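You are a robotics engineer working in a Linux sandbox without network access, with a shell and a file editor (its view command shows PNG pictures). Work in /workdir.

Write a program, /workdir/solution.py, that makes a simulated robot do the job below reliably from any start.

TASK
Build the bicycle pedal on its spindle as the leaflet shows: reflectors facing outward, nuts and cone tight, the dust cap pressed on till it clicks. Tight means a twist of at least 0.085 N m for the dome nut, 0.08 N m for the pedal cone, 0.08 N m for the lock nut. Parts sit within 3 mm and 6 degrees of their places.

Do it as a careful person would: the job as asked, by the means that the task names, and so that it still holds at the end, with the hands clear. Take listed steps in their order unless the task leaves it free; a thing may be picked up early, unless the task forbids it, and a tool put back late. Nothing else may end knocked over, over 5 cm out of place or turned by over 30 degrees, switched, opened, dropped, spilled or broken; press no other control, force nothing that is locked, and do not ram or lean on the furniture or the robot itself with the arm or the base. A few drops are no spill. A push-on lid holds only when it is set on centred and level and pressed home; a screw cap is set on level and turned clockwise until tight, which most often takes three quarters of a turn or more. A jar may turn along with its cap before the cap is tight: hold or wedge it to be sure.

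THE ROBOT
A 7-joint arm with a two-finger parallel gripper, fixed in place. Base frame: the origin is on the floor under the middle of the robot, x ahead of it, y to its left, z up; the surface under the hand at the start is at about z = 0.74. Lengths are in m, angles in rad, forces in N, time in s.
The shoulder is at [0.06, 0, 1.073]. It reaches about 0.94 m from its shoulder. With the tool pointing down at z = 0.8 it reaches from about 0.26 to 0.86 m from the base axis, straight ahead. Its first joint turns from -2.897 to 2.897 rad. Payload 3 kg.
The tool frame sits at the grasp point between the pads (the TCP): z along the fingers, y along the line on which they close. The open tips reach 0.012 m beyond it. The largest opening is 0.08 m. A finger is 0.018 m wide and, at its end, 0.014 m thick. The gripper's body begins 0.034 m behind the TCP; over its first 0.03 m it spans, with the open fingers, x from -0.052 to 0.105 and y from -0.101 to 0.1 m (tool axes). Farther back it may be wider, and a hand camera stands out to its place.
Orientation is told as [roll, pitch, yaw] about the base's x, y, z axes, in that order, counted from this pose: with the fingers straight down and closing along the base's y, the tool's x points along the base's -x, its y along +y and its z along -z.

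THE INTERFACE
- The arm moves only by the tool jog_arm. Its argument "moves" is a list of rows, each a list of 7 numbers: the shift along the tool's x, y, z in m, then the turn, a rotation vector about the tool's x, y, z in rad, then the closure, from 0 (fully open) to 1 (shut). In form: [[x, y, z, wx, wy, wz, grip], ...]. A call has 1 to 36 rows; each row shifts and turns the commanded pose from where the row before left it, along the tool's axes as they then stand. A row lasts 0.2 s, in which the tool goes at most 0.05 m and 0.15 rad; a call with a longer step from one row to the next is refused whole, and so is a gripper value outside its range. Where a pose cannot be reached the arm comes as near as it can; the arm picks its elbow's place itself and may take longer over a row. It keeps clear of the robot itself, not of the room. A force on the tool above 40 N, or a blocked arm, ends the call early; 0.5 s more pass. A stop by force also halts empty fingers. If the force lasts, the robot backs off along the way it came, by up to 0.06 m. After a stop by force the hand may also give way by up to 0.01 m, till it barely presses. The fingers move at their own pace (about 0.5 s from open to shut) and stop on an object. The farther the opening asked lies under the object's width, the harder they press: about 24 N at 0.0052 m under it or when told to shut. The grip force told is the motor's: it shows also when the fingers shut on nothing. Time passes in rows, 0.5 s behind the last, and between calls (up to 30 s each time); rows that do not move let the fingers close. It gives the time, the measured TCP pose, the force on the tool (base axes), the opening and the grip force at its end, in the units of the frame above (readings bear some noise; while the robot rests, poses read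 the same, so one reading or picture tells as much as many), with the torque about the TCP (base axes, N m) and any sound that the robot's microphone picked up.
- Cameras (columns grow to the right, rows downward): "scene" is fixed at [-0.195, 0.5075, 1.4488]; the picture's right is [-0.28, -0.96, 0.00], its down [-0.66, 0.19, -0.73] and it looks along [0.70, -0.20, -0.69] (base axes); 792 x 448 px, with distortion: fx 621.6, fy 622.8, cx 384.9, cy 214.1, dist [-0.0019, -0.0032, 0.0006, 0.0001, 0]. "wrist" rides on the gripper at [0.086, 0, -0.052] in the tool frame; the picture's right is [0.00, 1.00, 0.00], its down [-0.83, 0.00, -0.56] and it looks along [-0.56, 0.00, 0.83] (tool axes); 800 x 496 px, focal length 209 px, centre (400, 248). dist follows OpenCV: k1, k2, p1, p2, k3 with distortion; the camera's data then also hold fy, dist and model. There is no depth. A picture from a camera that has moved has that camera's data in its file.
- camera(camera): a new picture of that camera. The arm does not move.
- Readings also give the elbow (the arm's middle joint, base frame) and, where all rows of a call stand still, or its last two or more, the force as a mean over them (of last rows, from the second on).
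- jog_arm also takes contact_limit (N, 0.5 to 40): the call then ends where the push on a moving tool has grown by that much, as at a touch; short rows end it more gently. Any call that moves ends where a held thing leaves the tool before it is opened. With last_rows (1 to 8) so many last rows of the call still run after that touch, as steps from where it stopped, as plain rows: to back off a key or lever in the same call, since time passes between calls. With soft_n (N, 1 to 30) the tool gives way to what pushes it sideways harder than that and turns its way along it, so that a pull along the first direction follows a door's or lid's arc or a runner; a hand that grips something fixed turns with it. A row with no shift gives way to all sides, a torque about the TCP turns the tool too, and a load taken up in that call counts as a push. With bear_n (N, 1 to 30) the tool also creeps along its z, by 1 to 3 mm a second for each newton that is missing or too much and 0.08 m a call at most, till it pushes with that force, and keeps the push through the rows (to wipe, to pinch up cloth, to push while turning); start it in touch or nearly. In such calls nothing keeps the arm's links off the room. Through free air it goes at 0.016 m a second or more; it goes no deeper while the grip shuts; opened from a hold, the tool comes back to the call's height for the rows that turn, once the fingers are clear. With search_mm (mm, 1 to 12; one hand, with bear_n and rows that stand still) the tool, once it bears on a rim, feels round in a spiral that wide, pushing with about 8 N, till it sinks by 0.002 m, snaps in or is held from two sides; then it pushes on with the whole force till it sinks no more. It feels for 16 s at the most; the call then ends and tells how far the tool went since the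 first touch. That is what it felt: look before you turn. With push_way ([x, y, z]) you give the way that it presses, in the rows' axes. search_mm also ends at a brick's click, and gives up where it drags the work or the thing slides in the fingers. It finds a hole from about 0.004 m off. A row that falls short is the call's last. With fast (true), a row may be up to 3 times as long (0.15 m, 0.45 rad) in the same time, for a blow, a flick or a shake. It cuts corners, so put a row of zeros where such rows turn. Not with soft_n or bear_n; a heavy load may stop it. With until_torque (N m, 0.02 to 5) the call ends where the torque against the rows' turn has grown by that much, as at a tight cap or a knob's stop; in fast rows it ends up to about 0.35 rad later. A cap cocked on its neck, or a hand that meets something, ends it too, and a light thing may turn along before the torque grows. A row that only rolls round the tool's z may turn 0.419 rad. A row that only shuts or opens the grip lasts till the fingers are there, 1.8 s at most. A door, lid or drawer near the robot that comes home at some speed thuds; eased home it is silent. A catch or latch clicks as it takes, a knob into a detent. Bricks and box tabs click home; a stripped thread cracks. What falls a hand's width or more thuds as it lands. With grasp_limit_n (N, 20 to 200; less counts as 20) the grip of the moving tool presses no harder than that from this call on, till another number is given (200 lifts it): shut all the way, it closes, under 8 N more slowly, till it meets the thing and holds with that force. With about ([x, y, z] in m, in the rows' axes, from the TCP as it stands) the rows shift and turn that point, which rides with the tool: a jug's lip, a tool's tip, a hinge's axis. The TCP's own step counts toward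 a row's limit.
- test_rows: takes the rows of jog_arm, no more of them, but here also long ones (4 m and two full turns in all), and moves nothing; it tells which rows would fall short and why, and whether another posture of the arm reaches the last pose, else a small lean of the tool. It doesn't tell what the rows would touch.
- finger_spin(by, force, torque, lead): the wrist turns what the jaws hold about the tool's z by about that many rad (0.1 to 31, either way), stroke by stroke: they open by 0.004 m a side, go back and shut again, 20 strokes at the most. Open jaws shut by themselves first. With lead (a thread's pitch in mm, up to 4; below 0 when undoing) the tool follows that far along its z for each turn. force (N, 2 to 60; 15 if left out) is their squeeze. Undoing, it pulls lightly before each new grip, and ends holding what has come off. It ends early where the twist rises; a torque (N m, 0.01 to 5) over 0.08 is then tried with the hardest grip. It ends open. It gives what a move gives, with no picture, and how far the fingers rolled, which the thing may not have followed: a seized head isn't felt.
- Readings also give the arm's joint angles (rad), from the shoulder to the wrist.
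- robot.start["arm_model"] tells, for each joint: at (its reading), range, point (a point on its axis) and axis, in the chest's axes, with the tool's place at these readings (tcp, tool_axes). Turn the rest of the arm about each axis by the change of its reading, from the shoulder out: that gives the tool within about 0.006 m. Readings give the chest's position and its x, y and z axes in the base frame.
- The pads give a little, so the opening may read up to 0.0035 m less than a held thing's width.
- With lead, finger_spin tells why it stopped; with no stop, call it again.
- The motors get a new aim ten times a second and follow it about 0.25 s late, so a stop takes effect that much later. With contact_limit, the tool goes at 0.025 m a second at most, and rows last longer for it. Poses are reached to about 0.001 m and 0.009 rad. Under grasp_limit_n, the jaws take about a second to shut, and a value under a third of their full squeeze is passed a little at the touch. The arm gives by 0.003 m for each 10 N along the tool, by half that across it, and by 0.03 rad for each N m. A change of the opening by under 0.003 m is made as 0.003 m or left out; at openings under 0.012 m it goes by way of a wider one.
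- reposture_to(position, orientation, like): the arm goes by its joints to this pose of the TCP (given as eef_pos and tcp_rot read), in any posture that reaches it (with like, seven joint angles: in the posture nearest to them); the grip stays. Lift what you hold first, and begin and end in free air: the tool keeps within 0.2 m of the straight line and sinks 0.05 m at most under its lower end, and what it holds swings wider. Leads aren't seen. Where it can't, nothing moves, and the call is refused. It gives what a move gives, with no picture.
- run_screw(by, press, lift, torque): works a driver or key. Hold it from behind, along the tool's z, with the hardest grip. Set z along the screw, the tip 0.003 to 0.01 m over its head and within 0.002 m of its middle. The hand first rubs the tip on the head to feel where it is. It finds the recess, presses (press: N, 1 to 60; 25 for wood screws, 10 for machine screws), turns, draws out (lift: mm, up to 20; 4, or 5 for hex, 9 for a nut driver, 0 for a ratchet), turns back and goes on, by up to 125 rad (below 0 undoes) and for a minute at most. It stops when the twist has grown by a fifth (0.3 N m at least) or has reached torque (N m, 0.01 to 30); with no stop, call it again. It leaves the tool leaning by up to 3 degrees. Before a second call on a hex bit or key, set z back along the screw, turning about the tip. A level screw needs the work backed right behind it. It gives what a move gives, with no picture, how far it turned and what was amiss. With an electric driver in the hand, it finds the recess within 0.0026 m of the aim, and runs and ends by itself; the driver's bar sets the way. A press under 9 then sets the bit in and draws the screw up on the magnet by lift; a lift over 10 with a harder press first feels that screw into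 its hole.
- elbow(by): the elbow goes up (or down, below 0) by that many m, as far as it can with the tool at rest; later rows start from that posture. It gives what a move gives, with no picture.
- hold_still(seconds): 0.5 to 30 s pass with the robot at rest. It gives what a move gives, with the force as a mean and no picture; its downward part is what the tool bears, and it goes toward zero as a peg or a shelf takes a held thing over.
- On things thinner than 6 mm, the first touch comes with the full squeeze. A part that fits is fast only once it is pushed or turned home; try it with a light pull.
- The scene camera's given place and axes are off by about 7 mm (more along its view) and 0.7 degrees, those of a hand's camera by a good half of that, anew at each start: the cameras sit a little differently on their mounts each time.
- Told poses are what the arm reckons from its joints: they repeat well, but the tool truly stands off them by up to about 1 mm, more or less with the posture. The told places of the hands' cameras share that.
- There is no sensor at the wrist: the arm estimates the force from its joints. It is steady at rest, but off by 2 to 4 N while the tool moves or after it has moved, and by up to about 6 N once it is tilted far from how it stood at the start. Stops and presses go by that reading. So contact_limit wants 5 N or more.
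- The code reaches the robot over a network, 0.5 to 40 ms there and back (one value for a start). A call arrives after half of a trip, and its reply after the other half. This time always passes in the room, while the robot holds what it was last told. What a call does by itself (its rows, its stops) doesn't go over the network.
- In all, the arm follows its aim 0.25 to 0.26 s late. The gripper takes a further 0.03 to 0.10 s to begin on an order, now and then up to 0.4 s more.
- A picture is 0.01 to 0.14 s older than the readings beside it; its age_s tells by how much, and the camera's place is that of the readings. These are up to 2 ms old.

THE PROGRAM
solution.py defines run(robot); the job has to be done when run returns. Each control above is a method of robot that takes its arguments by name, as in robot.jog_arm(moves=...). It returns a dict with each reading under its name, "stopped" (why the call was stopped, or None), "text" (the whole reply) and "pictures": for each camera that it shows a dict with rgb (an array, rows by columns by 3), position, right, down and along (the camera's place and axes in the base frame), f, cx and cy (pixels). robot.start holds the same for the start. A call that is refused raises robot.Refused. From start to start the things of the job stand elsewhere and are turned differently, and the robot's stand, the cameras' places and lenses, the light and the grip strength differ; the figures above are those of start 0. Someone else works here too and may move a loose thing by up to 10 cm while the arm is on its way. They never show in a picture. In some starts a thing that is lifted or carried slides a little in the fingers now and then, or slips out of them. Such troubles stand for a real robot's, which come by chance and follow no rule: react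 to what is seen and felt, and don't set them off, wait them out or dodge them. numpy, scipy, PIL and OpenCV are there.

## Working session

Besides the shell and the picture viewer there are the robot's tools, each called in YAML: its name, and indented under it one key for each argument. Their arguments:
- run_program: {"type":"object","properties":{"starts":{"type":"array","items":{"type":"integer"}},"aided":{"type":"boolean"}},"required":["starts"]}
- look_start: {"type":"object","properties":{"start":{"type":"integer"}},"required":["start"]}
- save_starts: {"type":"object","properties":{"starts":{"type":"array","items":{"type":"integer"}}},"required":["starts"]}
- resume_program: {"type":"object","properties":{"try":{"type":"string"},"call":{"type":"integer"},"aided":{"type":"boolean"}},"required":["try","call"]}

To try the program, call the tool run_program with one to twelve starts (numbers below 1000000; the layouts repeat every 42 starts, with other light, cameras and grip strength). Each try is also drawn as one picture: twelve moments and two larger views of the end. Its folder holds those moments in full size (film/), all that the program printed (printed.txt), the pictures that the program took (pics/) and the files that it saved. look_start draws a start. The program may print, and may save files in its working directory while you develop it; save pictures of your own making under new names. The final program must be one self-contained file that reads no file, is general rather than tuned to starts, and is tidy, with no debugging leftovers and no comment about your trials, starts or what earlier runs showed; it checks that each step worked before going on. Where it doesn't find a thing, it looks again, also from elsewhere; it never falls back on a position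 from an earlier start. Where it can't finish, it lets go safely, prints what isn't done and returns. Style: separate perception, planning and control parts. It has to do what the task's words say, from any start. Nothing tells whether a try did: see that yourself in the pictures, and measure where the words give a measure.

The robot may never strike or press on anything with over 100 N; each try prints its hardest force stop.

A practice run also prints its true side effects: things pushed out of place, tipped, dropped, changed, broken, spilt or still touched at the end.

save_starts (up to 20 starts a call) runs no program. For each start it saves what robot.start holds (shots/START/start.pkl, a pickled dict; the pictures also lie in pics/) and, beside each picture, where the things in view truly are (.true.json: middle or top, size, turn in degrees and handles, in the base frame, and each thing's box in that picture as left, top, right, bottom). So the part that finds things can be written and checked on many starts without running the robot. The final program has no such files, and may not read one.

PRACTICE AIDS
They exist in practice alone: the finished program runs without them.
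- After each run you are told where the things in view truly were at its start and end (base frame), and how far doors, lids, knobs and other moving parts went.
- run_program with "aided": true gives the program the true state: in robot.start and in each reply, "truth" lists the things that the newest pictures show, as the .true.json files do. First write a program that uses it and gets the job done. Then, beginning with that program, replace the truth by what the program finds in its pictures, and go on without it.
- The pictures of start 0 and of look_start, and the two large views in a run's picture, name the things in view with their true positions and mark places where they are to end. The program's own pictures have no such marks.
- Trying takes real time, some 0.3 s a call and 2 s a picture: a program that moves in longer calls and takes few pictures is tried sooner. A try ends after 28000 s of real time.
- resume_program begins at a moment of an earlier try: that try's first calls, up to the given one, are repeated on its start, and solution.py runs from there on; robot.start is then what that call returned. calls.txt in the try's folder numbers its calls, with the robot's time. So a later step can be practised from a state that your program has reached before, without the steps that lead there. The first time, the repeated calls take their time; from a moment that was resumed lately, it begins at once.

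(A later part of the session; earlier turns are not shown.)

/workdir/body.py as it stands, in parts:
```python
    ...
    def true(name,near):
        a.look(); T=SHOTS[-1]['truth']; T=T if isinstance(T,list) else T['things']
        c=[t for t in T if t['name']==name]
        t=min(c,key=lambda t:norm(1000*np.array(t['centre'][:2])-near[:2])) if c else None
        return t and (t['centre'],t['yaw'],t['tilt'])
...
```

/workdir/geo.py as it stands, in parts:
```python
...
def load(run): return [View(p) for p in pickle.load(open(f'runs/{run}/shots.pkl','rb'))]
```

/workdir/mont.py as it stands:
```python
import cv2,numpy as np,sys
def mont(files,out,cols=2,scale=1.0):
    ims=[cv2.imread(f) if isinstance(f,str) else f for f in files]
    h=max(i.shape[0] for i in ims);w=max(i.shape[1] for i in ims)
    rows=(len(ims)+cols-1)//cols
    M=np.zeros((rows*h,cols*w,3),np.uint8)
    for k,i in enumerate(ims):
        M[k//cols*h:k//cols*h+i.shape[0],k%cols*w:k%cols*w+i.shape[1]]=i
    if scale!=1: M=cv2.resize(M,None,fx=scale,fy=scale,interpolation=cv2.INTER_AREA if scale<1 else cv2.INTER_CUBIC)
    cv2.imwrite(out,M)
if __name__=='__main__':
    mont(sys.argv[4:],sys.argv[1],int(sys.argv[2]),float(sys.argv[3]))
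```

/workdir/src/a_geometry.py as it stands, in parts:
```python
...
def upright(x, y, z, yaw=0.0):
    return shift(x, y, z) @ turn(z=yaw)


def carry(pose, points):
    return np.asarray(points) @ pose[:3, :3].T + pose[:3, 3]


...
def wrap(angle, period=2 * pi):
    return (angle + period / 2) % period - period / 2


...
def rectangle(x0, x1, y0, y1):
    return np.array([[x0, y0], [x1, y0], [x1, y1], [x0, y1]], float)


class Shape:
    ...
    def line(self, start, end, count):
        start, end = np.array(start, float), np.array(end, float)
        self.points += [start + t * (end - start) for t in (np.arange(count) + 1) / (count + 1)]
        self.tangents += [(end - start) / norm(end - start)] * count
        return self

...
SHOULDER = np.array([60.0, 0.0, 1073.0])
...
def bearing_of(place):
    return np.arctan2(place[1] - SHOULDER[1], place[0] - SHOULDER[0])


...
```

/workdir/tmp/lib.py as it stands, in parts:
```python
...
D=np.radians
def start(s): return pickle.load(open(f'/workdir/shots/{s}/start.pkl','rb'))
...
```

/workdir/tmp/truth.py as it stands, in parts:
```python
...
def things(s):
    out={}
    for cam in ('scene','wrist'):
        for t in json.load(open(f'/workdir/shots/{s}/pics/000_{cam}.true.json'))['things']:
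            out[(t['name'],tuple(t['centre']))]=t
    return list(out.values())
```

```bash
cd /workdir
cat tmp/truth.py; python3 - <<'E'
exec(open('tmp/lib.py').read())
for s in range(42):
    d=start(s); T=things(s); p=1000*np.array(d['eef_pos'])
    print(s,p.round(0),d['tcp_rot'],np.round(d['pictures']['scene']['position'],2),{k:len(v) if isinstance(v,list) else v for k,v in T.items()} if isinstance(T,dict) else len(T))
    if s==0: print(T)
E
```

```text
import json,numpy as np,glob
def things(s):
    out={}
    for cam in ('scene','wrist'):
        for t in json.load(open(f'/workdir/shots/{s}/pics/000_{cam}.true.json'))['things']:
            out[(t['name'],tuple(t['centre']))]=t
    return list(out.values())
0 [ 225.  461. 1115.] [0.0, 0.002, -0.004] [-0.2   0.51  1.45] 16
[{'name': 'pedal ball race', 'centre': [0.576, 0.184, 0.762], 'size': [0.019, 0.019, 0.005], 'yaw': -47.0, 'tilt': 0, 'foot_top_z': [0.76, 0.765]}, {'name': 'pedal ball race', 'centre': [0.617, 0.233, 0.762], 'size': [0.019, 0.019, 0.005], 'yaw': -47.0, 'tilt': 0, 'foot_top_z': [0.76, 0.765]}, {'name': 'pedal frame', 'centre': [0.304, 0.305, 0.782], 'size': [0.088, 0.031, 0.084], 'yaw': -97.0, 'tilt': 0, 'foot_top_z': [0.74, 0.824], 'box': [296, 191, 348, 221]}, {'name': 'rubber tread', 'centre': [0.329, 0.385, 0.774], 'size': [0.027, 0.024, 0.068], 'yaw': -30.0, 'tilt': 0, 'foot_top_z': [0.74, 0.808], 'box': [353, 202, 374, 232]}, {'name': 'pedal reflector', 'centre': [0.534, 0.32, 0.779], 'size': [0.006, 0.016, 0.059], 'yaw': 133.0, 'tilt': 0, 'foot_top_z': [0.75, 0.809], 'box': [341, 284, 350, 300]}, {'name': 'rubber tread', 'centre': [0.261, 0.429, 0.774], 'size': [0.027, 0.024, 0.068], 'yaw': 140.0, 'tilt': 0, 'foot_top_z': [0.74, 0.808], 'box': [373, 168, 394, 198]}, {'name': 'pedal reflector',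 'centre': [0.568, 0.284, 0.779], 'size': [0.006, 0.016, 0.059], 'yaw': -47.0, 'tilt': 0, 'foot_top_z': [0.75, 0.809], 'box': [330, 293, 339, 309]}, {'name': 'end plate', 'centre': [0.511, 0.25, 0.764], 'size': [0.088, 0.031, 0.004], 'yaw': -47.0, 'tilt': 0, 'foot_top_z': [0.762, 0.766], 'box': [306, 267, 333, 290]}, {'name': 'dome nut', 'centre': [0.454, 0.433, 0.747], 'size': [0.014, 0.014, 0.015], 'yaw': 7.0, 'tilt': 0, 'foot_top_z': [0.74, 0.755], 'box': [387, 253, 393, 260]}, {'name': 'dome nut', 'centre': [0.729, 0.427, 0.747], 'size': [0.014, 0.014, 0.015], 'yaw': -67.0, 'tilt': 0, 'foot_top_z': [0.74, 0.755]}, {'name': 'pedal cone', 'centre': [0.488, 0.102, 0.745], 'size': [0.02, 0.02, 0.01], 'yaw': -85.0, 'tilt': 0, 'foot_top_z': [0.74, 0.75], 'box': [257, 264, 267, 272]}, {'name': 'lock nut', 'centre': [0.425, 0.303, 0.744], 'size': [0.016, 0.014, 0.008], 'yaw': -33.0, 'tilt': 0, 'foot_top_z': [0.74, 0.748], 'box': [332, 244, 340, 250]}, {'name': 'dust cap', 'centre': [0.346, 0.456, 0.757], 'size': [0.03, 0.03, 0.035], 'yaw': 115.0, 'tilt': 0, 'foot_top_z': [0.74, 0.775], 'box': [392, 210, 406, 229]}, {'name': 'hub ball race', 'centre': [0.11, 0.647, 0.762], 'size': [0.024, 0.024, 0.005], 'yaw': -45.0, 'tilt': 0, 'foot_top_z': [0.76, 0.765], 'box': [518, 67, 536, 88]}, {'name': 'pawl', 'centre': [0.079, 0.616, 0.757], 'size': [0.012, 0.005, 0.014], 'yaw': -45.0, 'tilt': 0, 'foot_top_z': [0.75, 0.764], 'box': [505, 43, 516, 56]}, {'name': 'snap ring', 'centre': [0.156, 0.689, 0.762], 'size': [0.044, 0.044, 0.005], 'yaw': -45.0, 'tilt': 0, 'foot_top_z': [0.76, 0.765], 'box': [528, 98, 559, 130]}]
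1 [ -39.  393. 1060.] [0.0, 0.0, 0.0] [ 0.19 -0.05  1.49] 13
2 [ -40.  409. 1124.] [0.0, 0.002, -0.002] [0.62 0.1  1.66] 13
3 [ 436.   60. 1098.] [0.0, 0.0, 0.0] [-0.41  0.52  1.46] 13
4 [ 287.  391. 1125.] [0.0, 0.0, 0.0] [-0.38  0.74  1.39] 14
5 [ -61.  433. 1115.] [0.002, 0.0, 0.0] [0.58 0.02 1.41] 13
6 [ 350. -259. 1058.] [0.0, 0.0, 0.0] [0.67 0.02 1.74] 14
7 [ 127.  542. 1056.] [0.002, 0.0, 0.0] [0.26 0.02 1.6 ] 16
8 [ 337.  436. 1115.] [-0.002, 0.0, 0.0] [ 0.56 -0.06  1.53] 15
9 [ 412.  200. 1106.] [0.0, 0.0, 0.0] [-0.35  0.49  1.57] 13
10 [ 482. -168. 1052.] [0.0, 0.0, 0.0] [0.37 0.59 1.61] 14
11 [ 442.  229. 1057.] [-0.002, 0.0, -0.001] [-0.2   0.54  1.5 ] 14
12 [ 475.   98. 1045.] [0.0, 0.0, 0.0] [-0.36  0.37  1.46] 15
13 [ -34.  461. 1130.] [0.0, 0.0, 0.002] [ 0.43 -0.16  1.5 ] 13
14 [ 162.  456. 1043.] [0.002, 0.0, 0.0] [ 0.65 -0.03  1.49] 14
15 [ 436.  -97. 1047.] [0.0, 0.0, 0.002] [0.77 0.15 1.54] 13
16 [ 359.  141. 1080.] [0.0, 0.0, 0.0] [-0.25  0.58  1.63] 13
17 [ 489.  234. 1093.] [0.0, 0.002, 0.002] [-0.15  0.42  1.63] 14
18 [  37.  543. 1148.] [0.0, 0.0, 0.0] [ 0.4  -0.09  1.47] 13
19 [ 167.  524. 1054.] [0.0, 0.0, 0.0] [-0.28  0.9   1.49] 14
20 [ 317.  344. 1137.] [0.0, 0.0, -0.002] [0.26 0.98 1.44] 13
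21 [ 107.  407. 1113.] [0.002, 0.0, 0.002] [ 0.83 -0.06  1.38] 13
22 [ 501.   -2. 1105.] [0.0, 0.0, 0.0] [-0.17 -0.53  1.43] 13
23 [ -67.  465. 1118.] [0.002, 0.0, 0.0] [ 0.19 -0.29  1.43] 14
24 [ 206.  413. 1096.] [0.0, 0.0, 0.0] [ 0.57 -0.13  1.35] 14
25 [ 367.  287. 1045.] [0.0, 0.0, 0.0] [0.29 0.29 1.76] 14
26 [  94.  411. 1104.] [0.0, 0.0, 0.0] [-0.41  0.33  1.35] 13
27 [ 406.  207. 1080.] [0.0, 0.0, 0.0] [-0.34  0.56  1.4 ] 13
28 [ 403. -294. 1085.] [0.0, 0.0, 0.0] [0.21 0.66 1.49] 13
29 [-133.  467. 1114.] [0.0, 0.0, -0.002] [ 0.58 -0.05  1.56] 13
30 [ 383.  323. 1074.] [0.0, 0.0, 0.0] [-0.32  0.6   1.59] 14
31 [ 352.  424. 1110.] [0.0, 0.0, 0.0] [-0.43  0.62  1.41] 14
32 [  67.  537. 1084.] [0.0, 0.0, 0.0] [ 0.41 -0.1   1.57] 16
33 [ 504.  194. 1079.] [0.0, 0.0, 0.0] [-0.32  0.75  1.63] 16
34 [1.000e+00 4.140e+02 1.064e+03] [0.0, 0.0, 0.0] [-0.19  0.86  1.5 ] 14
35 [ 517.  -58. 1043.] [0.0, -0.002, 0.001] [0.27 0.4  1.75] 16
36 [  21.  424. 1145.] [0.0, 0.0, 0.0] [1.02 0.18 1.42] 16
37 [ 351.  401. 1054.] [0.0, 0.002, -0.002] [-0.34  0.99  1.45] 14
38 [ 230.  507. 1151.] [0.002, 0.0, 0.0] [-0.29  0.85  1.43] 13
39 [ 475.  -50. 1101.] [0.0, 0.0, 0.0] [0.36 0.64 1.51] 14
40 [ -10.  485. 1107.] [0.0, 0.0, -0.002] [ 0.39 -0.24  1.4 ] 13
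41 [  40.  373. 1135.] [0.0, 0.0, 0.002] [0.43 0.05 1.67] 13
```

```bash
cd /workdir && python3 - <<'E'
exec(open('tmp/lib.py').read())
import json
for s in range(42):
    d=start(s); T=things(s); p=1000*np.array(d['eef_pos'])
    pl=[t for t in T if t['name']=='end plate'][0]; c=1000*np.array(pl['centre'])
    L=[1000*np.array(t['centre']) for t in T if t['name'] in('pedal frame','rubber tread','dome nut','pedal cone','lock nut','dust cap')]
    L=np.array(L); b=bearing_of(p); R=inv(upright(*SHOULDER[:2],0,b))
    l=carry(R,L); 
    print(s,'hand r%.0f b%.0f'%(norm(p[:2]-SHOULDER[:2]),np.degrees(b)),'plate',carry(R,c)[:2].round(0),'yaw-b %.0f'%np.degrees(wrap(D(pl['yaw'])-b)),'parts x',l[:,0].min().round(),l[:,0].max().round(),'y',l[:,1].min().round(),l[:,1].max().round(),len(L),'d from hand %.0f'%norm(L[:,:2]-p[:2],axis=1).max())
ims=[cv2.resize(start(s)['pictures']['wrist']['rgb'][::-1,::-1,::-1].copy(),None,fx=.53,fy=.53,interpolation=cv2.INTER_AREA) for s in range(0,42,2)][:20]
mont(ims,'tmp/m1.png',4)
E
```

```text
0 hand r489 b70 plate [ 387. -340.] yaw-b -117 parts x 240.0 627.0 y -486.0 -45.0 8 d from hand 505
1 hand r405 b104 plate [ 357. -370.] yaw-b -149 parts x 346.0 749.0 y -395.0 -54.0 8 d from hand 405
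2 hand r422 b104 plate [ 437. -565.] yaw-b -148 parts x 396.0 690.0 y -758.0 -281.0 8 d from hand 758
3 hand r381 b9 plate [431. 269.] yaw-b -57 parts x 244.0 529.0 y 348.0 634.0 8 d from hand 647
4 hand r452 b60 plate [571. -71.] yaw-b -106 parts x 507.0 761.0 y -52.0 218.0 8 d from hand 326
5 hand r449 b106 plate [ 378. -386.] yaw-b -160 parts x 294.0 741.0 y -498.0 -142.0 8 d from hand 499
6 hand r389 b-42 plate [677.  -7.] yaw-b -93 parts x 489.0 718.0 y -197.0 356.0 8 d from hand 481
7 hand r546 b83 plate [ 608. -295.] yaw-b -136 parts x 420.0 825.0 y -470.0 -52.0 8 d from hand 470
8 hand r516 b58 plate [561. -65.] yaw-b -111 parts x 378.0 607.0 y -183.0 291.0 8 d from hand 292
9 hand r404 b30 plate [520. 289.] yaw-b -89 parts x 269.0 547.0 y 158.0 680.0 8 d from hand 693
10 hand r454 b-22 plate [594. 274.] yaw-b -68 parts x 332.0 579.0 y 245.0 673.0 8 d from hand 680
11 hand r446 b31 plate [635. 162.] yaw-b -75 parts x 426.0 705.0 y 269.0 551.0 8 d from hand 574
12 hand r426 b13 plate [461. 319.] yaw-b -60 parts x 177.0 379.0 y 263.0 690.0 8 d from hand 734
13 hand r470 b101 plate [ 350. -549.] yaw-b -147 parts x 239.0 726.0 y -651.0 -274.0 8 d from hand 653
14 hand r467 b77 plate [ 495. -295.] yaw-b -124 parts x 361.0 686.0 y -347.0 79.0 8 d from hand 363
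15 hand r388 b-14 plate [ 470. -389.] yaw-b -117 parts x 329.0 720.0 y -389.0 -60.0 8 d from hand 493
16 hand r330 b25 plate [540. 364.] yaw-b -62 parts x 325.0 696.0 y 264.0 675.0 8 d from hand 681
17 hand r489 b29 plate [578. 124.] yaw-b -94 parts x 376.0 769.0 y -28.0 448.0 8 d from hand 456
18 hand r544 b92 plate [ 484. -351.] yaw-b -124 parts x 333.0 843.0 y -415.0 -6.0 8 d from hand 434
19 hand r535 b79 plate [ 583. -200.] yaw-b -120 parts x 467.0 809.0 y -295.0 39.0 8 d from hand 329
20 hand r430 b53 plate [ 429. -279.] yaw-b -167 parts x 490.0 692.0 y -566.0 30.0 8 d from hand 577
21 hand r409 b83 plate [ 590. -440.] yaw-b -127 parts x 387.0 786.0 y -427.0 -78.0 8 d from hand 456
22 hand r441 b-0 plate [ 434. -546.] yaw-b -138 parts x 423.0 832.0 y -624.0 -126.0 8 d from hand 634
23 hand r482 b105 plate [ 261. -452.] yaw-b -142 parts x 178.0 623.0 y -390.0 -219.0 8 d from hand 495
24 hand r438 b71 plate [ 488. -163.] yaw-b -99 parts x 342.0 663.0 y -153.0 182.0 8 d from hand 277
25 hand r420 b43 plate [668. 113.] yaw-b -83 parts x 438.0 706.0 y 26.0 536.0 8 d from hand 537
26 hand r412 b85 plate [ 468. -404.] yaw-b -123 parts x 323.0 634.0 y -439.0 8.0 8 d from hand 445
27 hand r403 b31 plate [641. 203.] yaw-b -76 parts x 417.0 850.0 y 89.0 575.0 8 d from hand 598
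28 hand r452 b-41 plate [538. 495.] yaw-b -40 parts x 254.0 535.0 y 371.0 780.0 8 d from hand 805
29 hand r505 b113 plate [ 286. -479.] yaw-b -152 parts x 232.0 606.0 y -674.0 -246.0 8 d from hand 727
30 hand r457 b45 plate [621. 127.] yaw-b -90 parts x 481.0 670.0 y 59.0 572.0 8 d from hand 581
31 hand r515 b55 plate [537. -18.] yaw-b -87 parts x 404.0 713.0 y -148.0 373.0 8 d from hand 381
32 hand r537 b89 plate [ 367. -325.] yaw-b -152 parts x 186.0 688.0 y -363.0 103.0 8 d from hand 466
33 hand r485 b24 plate [406. 374.] yaw-b -80 parts x 239.0 683.0 y 265.0 624.0 8 d from hand 651
34 hand r418 b98 plate [ 295. -471.] yaw-b -136 parts x 210.0 586.0 y -492.0 -174.0 8 d from hand 500
35 hand r461 b-7 plate [520. 205.] yaw-b -88 parts x 309.0 561.0 y 150.0 697.0 8 d from hand 713
36 hand r426 b95 plate [ 330. -536.] yaw-b -65 parts x 230.0 503.0 y -546.0 -131.0 8 d from hand 580
37 hand r495 b54 plate [644.   4.] yaw-b -83 parts x 509.0 839.0 y 94.0 440.0 8 d from hand 445
38 hand r535 b71 plate [ 564. -207.] yaw-b -113 parts x 424.0 769.0 y -270.0 137.0 8 d from hand 309
39 hand r418 b-7 plate [643.  20.] yaw-b -87 parts x 496.0 810.0 y -96.0 462.0 8 d from hand 564
40 hand r490 b98 plate [ 343. -527.] yaw-b -141 parts x 232.0 665.0 y -452.0 -239.0 8 d from hand 513
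41 hand r373 b93 plate [ 431. -385.] yaw-b -139 parts x 521.0 697.0 y -584.0 -176.0 8 d from hand 628
```

View /workdir/tmp/m1.png

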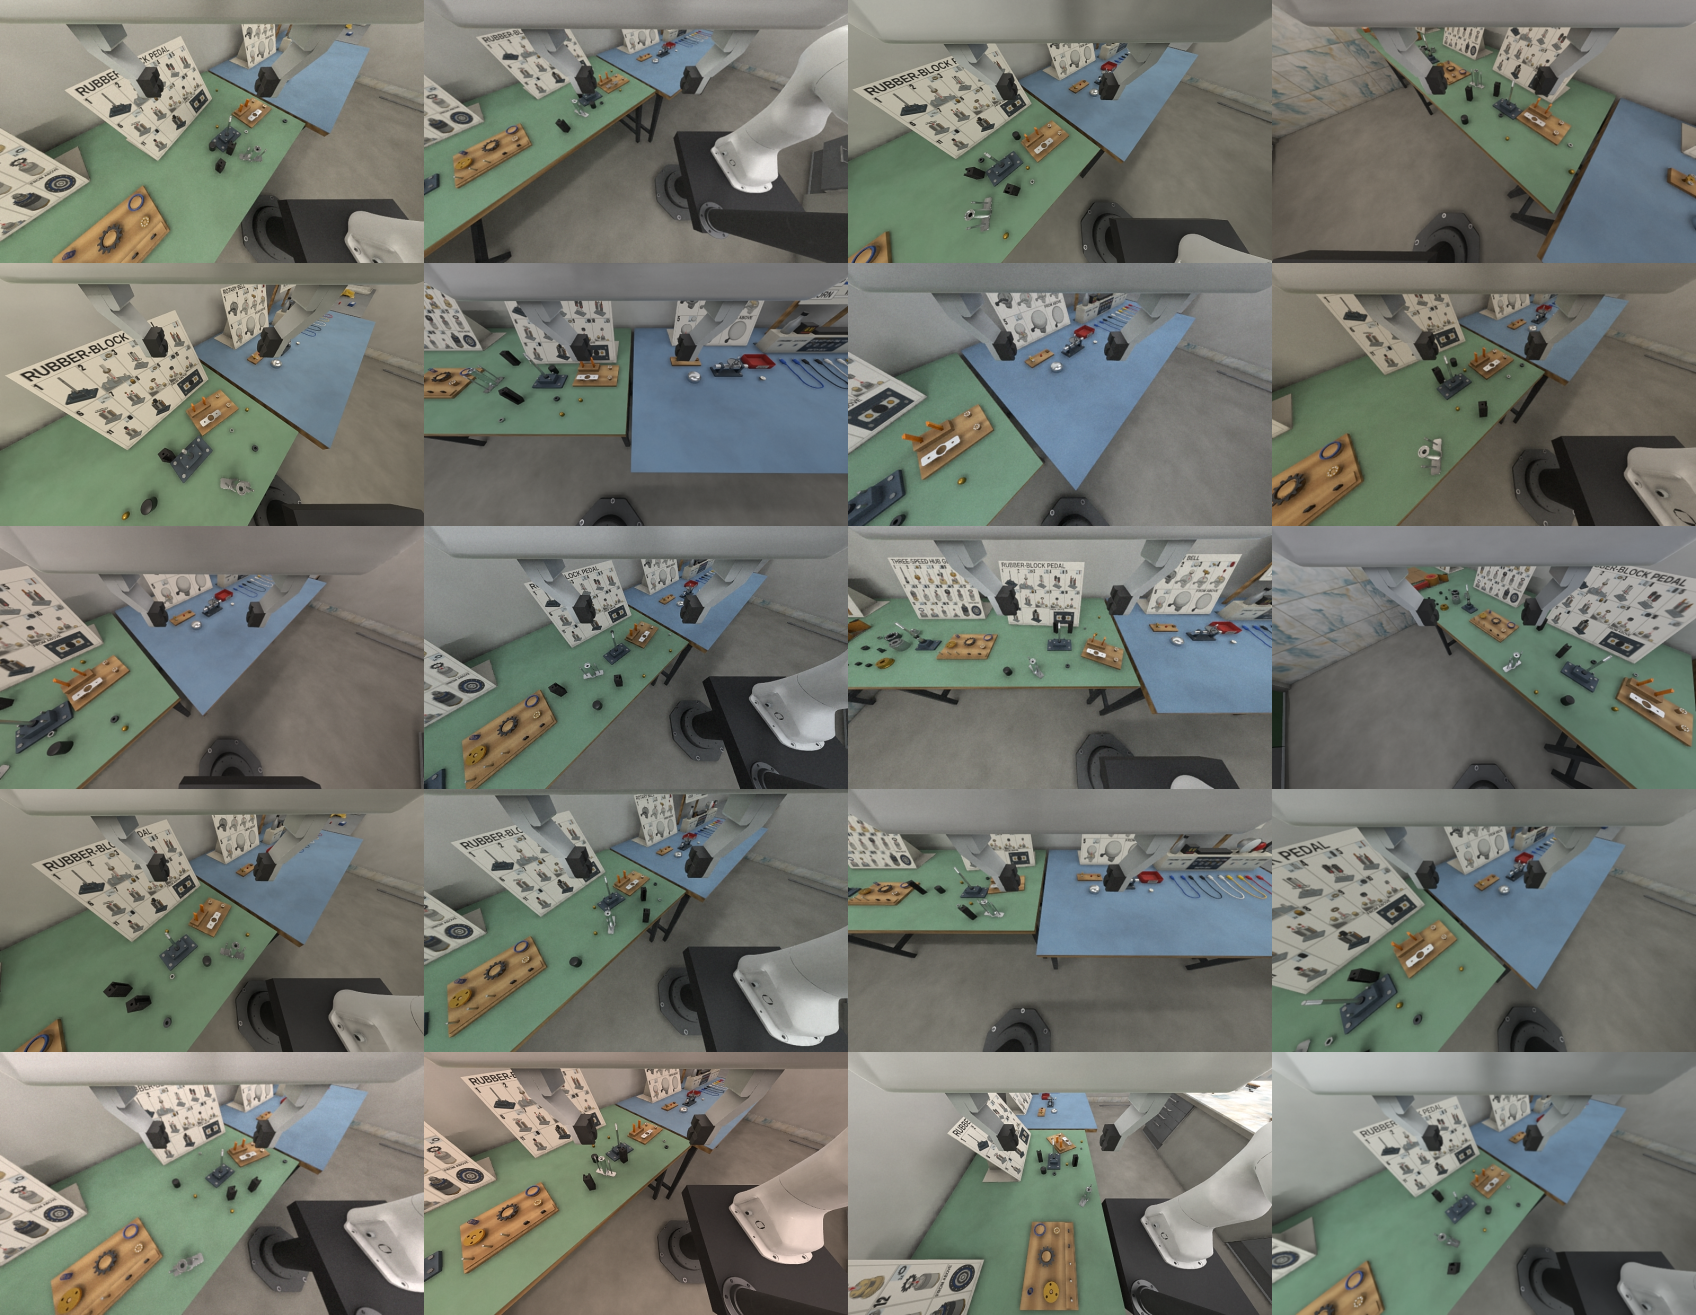

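```bash
cd /workdir && python3 - <<'E'
exec(open('tmp/lib.py').read())
im=np.full((800,1300,3),255,np.uint8)
def px(p): return (int(800+p[0]),int(350-p[1]))
col={'pedal frame':(120,120,120),'rubber tread':(0,0,0),'dome nut':(0,160,220),'pedal cone':(200,0,0),'lock nut':(0,160,0),'dust cap':(200,0,200),'end plate':(0,0,255),'hub ball race':(0,255,255),'pawl':(255,255,0),'snap ring':(255,128,0)}
names={}
for s in range(42):
    T=things(s); L=[t for t in T if 'leaflet' in t['name']]
    for t in T: names[t['name']]=names.get(t['name'],0)+1
    if not L: print(s,'no leaflet'); continue
    l=L[0]; F=inv(upright(*(1000*np.array(l['centre'][:2])),0,D(l['yaw'])))
    for t in T:
        if t['name'] in col: cv2.circle(im,px(carry(F,1000*np.array(t['centre']))),4,col[t['name']],-1)
    cv2.circle(im,px(carry(F,SHOULDER)*[1,.6,1]),3,(0,0,128),1)
cv2.rectangle(im,px((-210,96)),px((210,-96)),(0,0,0),1)
print(names,l)
ims=[cv2.resize(start(s)['pictures']['scene']['rgb'][...,::-1].copy(),None,fx=.53,fy=.53,interpolation=cv2.INTER_AREA) for s in range(1,42,2)][:20]
mont(ims,'tmp/m1.png',4); cv2.imwrite('tmp/m2.png',im)
E
```

```text
0 no leaflet
1 no leaflet
2 no leaflet
3 no leaflet
4 no leaflet
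5 no leaflet
6 no leaflet
7 no leaflet
9 no leaflet
10 no leaflet
11 no leaflet
12 no leaflet
13 no leaflet
14 no leaflet
15 no leaflet
16 no leaflet
17 no leaflet
18 no leaflet
19 no leaflet
20 no leaflet
21 no leaflet
22 no leaflet
23 no leaflet
24 no leaflet
25 no leaflet
26 no leaflet
27 no leaflet
28 no leaflet
29 no leaflet
30 no leaflet
31 no leaflet
32 no leaflet
33 no leaflet
34 no leaflet
35 no leaflet
36 no leaflet
37 no leaflet
38 no leaflet
39 no leaflet
40 no leaflet
41 no leaflet
{'pedal ball race': 84, 'pedal frame': 42, 'rubber tread': 84, 'pedal reflector': 84, 'end plate': 42, 'dome nut': 84, 'pedal cone': 42, 'lock nut': 42, 'dust cap': 42, 'hub ball race': 4, 'pawl': 5, 'snap ring': 4, 'pedal parts board': 16, 'pedal leaflet': 1, 'bell dome': 3, 'bell striker': 2, 'bell parts board': 1, 'sprocket': 1} {'name': 'pedal leaflet', 'centre': [0.531, 0.661, 0.873], 'size': [0.42, 0.193, 0.265], 'yaw': -40.0, 'tilt': 0, 'foot_top_z': [0.74, 1.005], 'box': [407, 143, 790, 407]}
```

View /workdir/tmp/m1.png

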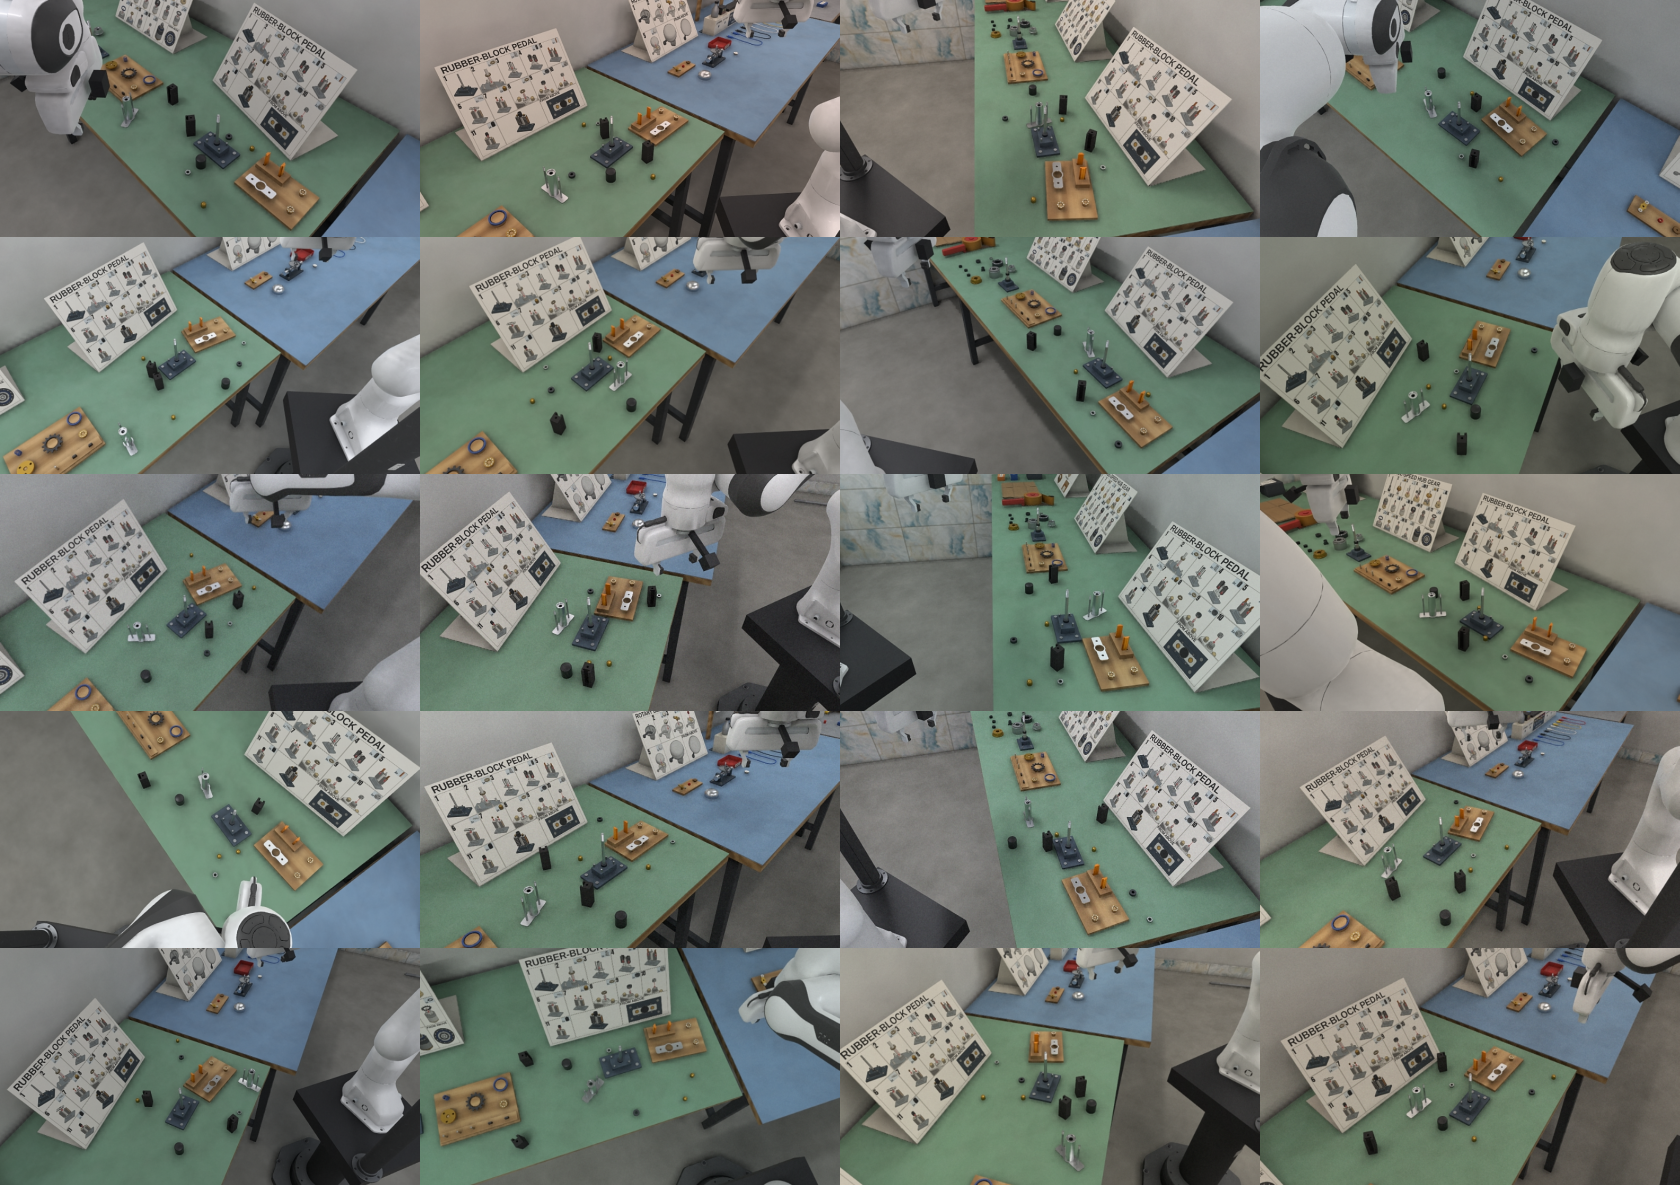

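View /workdir/tmp/m2.png

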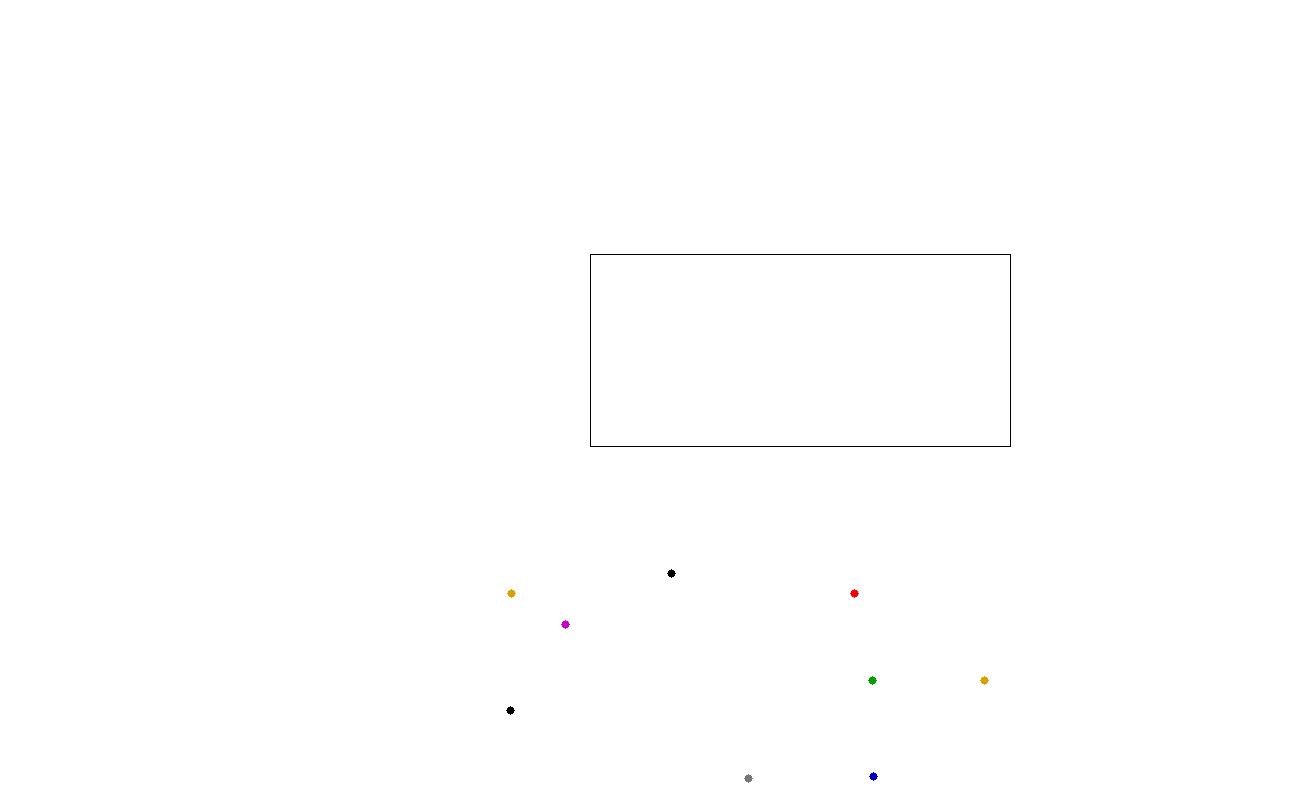

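```bash
cd /workdir && cat > tmp/col.py <<'E'
exec(open('tmp/lib.py').read())
import json
def tablecol(im):
    p=im[::3,::3].reshape(-1,3).astype(float)+4
    g=(p[:,1]>1.13*p[:,0])&(p[:,1]>1.1*p[:,2])
    return np.median(p[g],0)-4,g.mean()
for cam in('scene','wrist'):
    C=np.array([np.r_[tablecol(start(s)['pictures'][cam]['rgb'])] for s in range(44)])
    print(cam,C.min(0).round(2),C.max(0).round(2),np.median(C,0).round(2),'ratios',(C[:,0]/C[:,1]).min().round(2),(C[:,0]/C[:,1]).max().round(2),(C[:,2]/C[:,1]).min().round(2),(C[:,2]/C[:,1]).max().round(2))
rows=[]
for name in('dome nut','lock nut','pedal cone','dust cap','rubber tread','pedal frame','pedal reflector','pedal ball race','end plate'):
    ims=[]
    for s in range(42):
        im=start(s)['pictures']['wrist']['rgb']; t0=tablecol(im)[0]
        n=(im/t0*[95,130,98]).clip(0,255).astype(np.uint8)
        for t in json.load(open(f'shots/{s}/pics/000_wrist.true.json'))['things']:
            if t['name']==name and 'box' in t:
                b=t['box']; w=max(b[2]-b[0],b[3]-b[1]); c=((b[0]+b[2])/2,(b[1]+b[3])/2)
                ims.append((w,cv2.resize(cv2.getRectSubPix(n,(int(w*1.6)+4,)*2,c),(100,100),interpolation=cv2.INTER_NEAREST)[::-1,::-1,::-1].copy()))
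    ims.sort(key=lambda p:-p[0]); rows+=[i for _,i in ims[:16]]
mont(rows,'tmp/m1.png',16)
E
python3 tmp/col.py
```

```text
scene [ 84.   104.    82.     0.15] [121.   154.   129.     0.35] [101.5  129.   107.5    0.26] ratios 0.75 0.84 0.77 0.88
wrist [8.80e+01 1.11e+02 8.80e+01 9.00e-02] [126.   155.   135.     0.25] [106.5  132.5  107.5    0.17] ratios 0.76 0.88 0.75 0.87
```

View /workdir/tmp/m1.png

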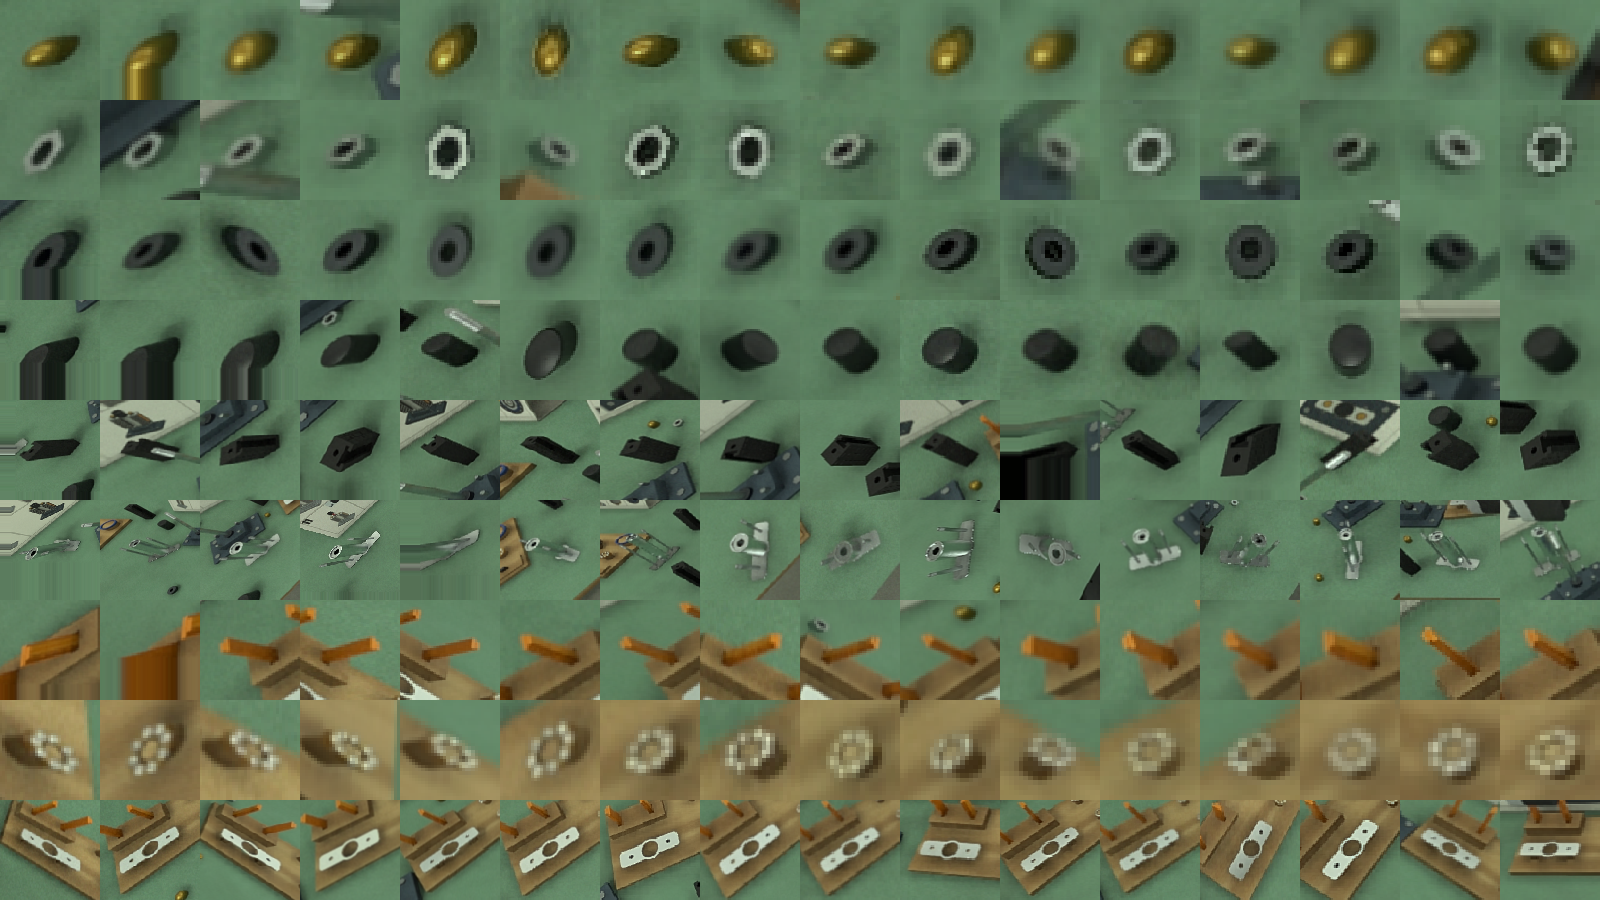

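```bash
cd /workdir && cat > tmp/col2.py <<'E'
exec(open('tmp/lib.py').read())
import json
def tablecol(im):
    p=im[::3,::3].reshape(-1,3).astype(float)+4
    g=(p[:,1]>1.13*p[:,0])&(p[:,1]>1.1*p[:,2])
    return np.median(p[g],0)-4
def feat(n):
    m=n.mean(-1); return np.stack([(n[...,0]-n[...,1])/(m+12),(n[...,1]-n[...,2])/(m+12),m/107],-1)
S={}
for s in range(42):
  for cam in('wrist','scene'):
    im=start(s)['pictures'][cam]['rgb']; F=feat(im/tablecol(im)*[95,130,98])
    for t in json.load(open(f'shots/{s}/pics/000_{cam}.true.json'))['things']:
        if 'box' in t:
            b=np.array(t['box']); c=(b[:2]+b[2:])/2; h=(b[2:]-b[:2])*(.22 if t['name'] not in('lock nut','pedal frame','end plate','pedal parts board') else .4)
            if t['name']=='pedal reflector': c[1]+=0; h*=.4
            x0,y0=np.round(c-h).astype(int); x1,y1=np.round(c+h).astype(int)+1
            S.setdefault(t['name'],[]).append(F[y0:y1,x0:x1].reshape(-1,3))
    S.setdefault('all',[]).append(F[::6,::6].reshape(-1,3))
ims=[]
for k in('all','dome nut','lock nut','pedal cone','dust cap','rubber tread','pedal frame','pedal reflector','pedal ball race','end plate','pedal parts board'):
    P=np.concatenate(S[k]); out=[]
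    for (i,j,r) in((0,1,[[-.6,1.2],[-.6,1.2]]),(0,2,[[-.6,1.2],[0,2.4]])):
        H=np.histogram2d(P[:,i],P[:,j],140,r)[0].T[::-1]; H=np.log1p(H)/np.log1p(H.max()); im=cv2.applyColorMap(cv2.resize((H*255).astype(np.uint8),(280,280),interpolation=0),cv2.COLORMAP_INFERNO)
        for g in np.arange(-.4,1.2,.2): x=int((g+.6)/1.8*280); cv2.line(im,(x,0),(x,280),(200,200,200) if abs(g)<.01 else (70,70,70),1)
        for g in np.arange(r[1][0],r[1][1],.2): y=280-int((g-r[1][0])/(r[1][1]-r[1][0])*280); cv2.line(im,(0,y),(280,y),(200,200,200) if abs(g-(j==2))<.01 else (70,70,70),1)
        cv2.putText(im,k+(' u,v' if j==1 else ' u,b'),(90,16),0,.45,(0,255,0),1); ims.append(im)
mont(ims,'tmp/m1.png',6)
E
python3 tmp/col2.py
```

```text
(no output)
```

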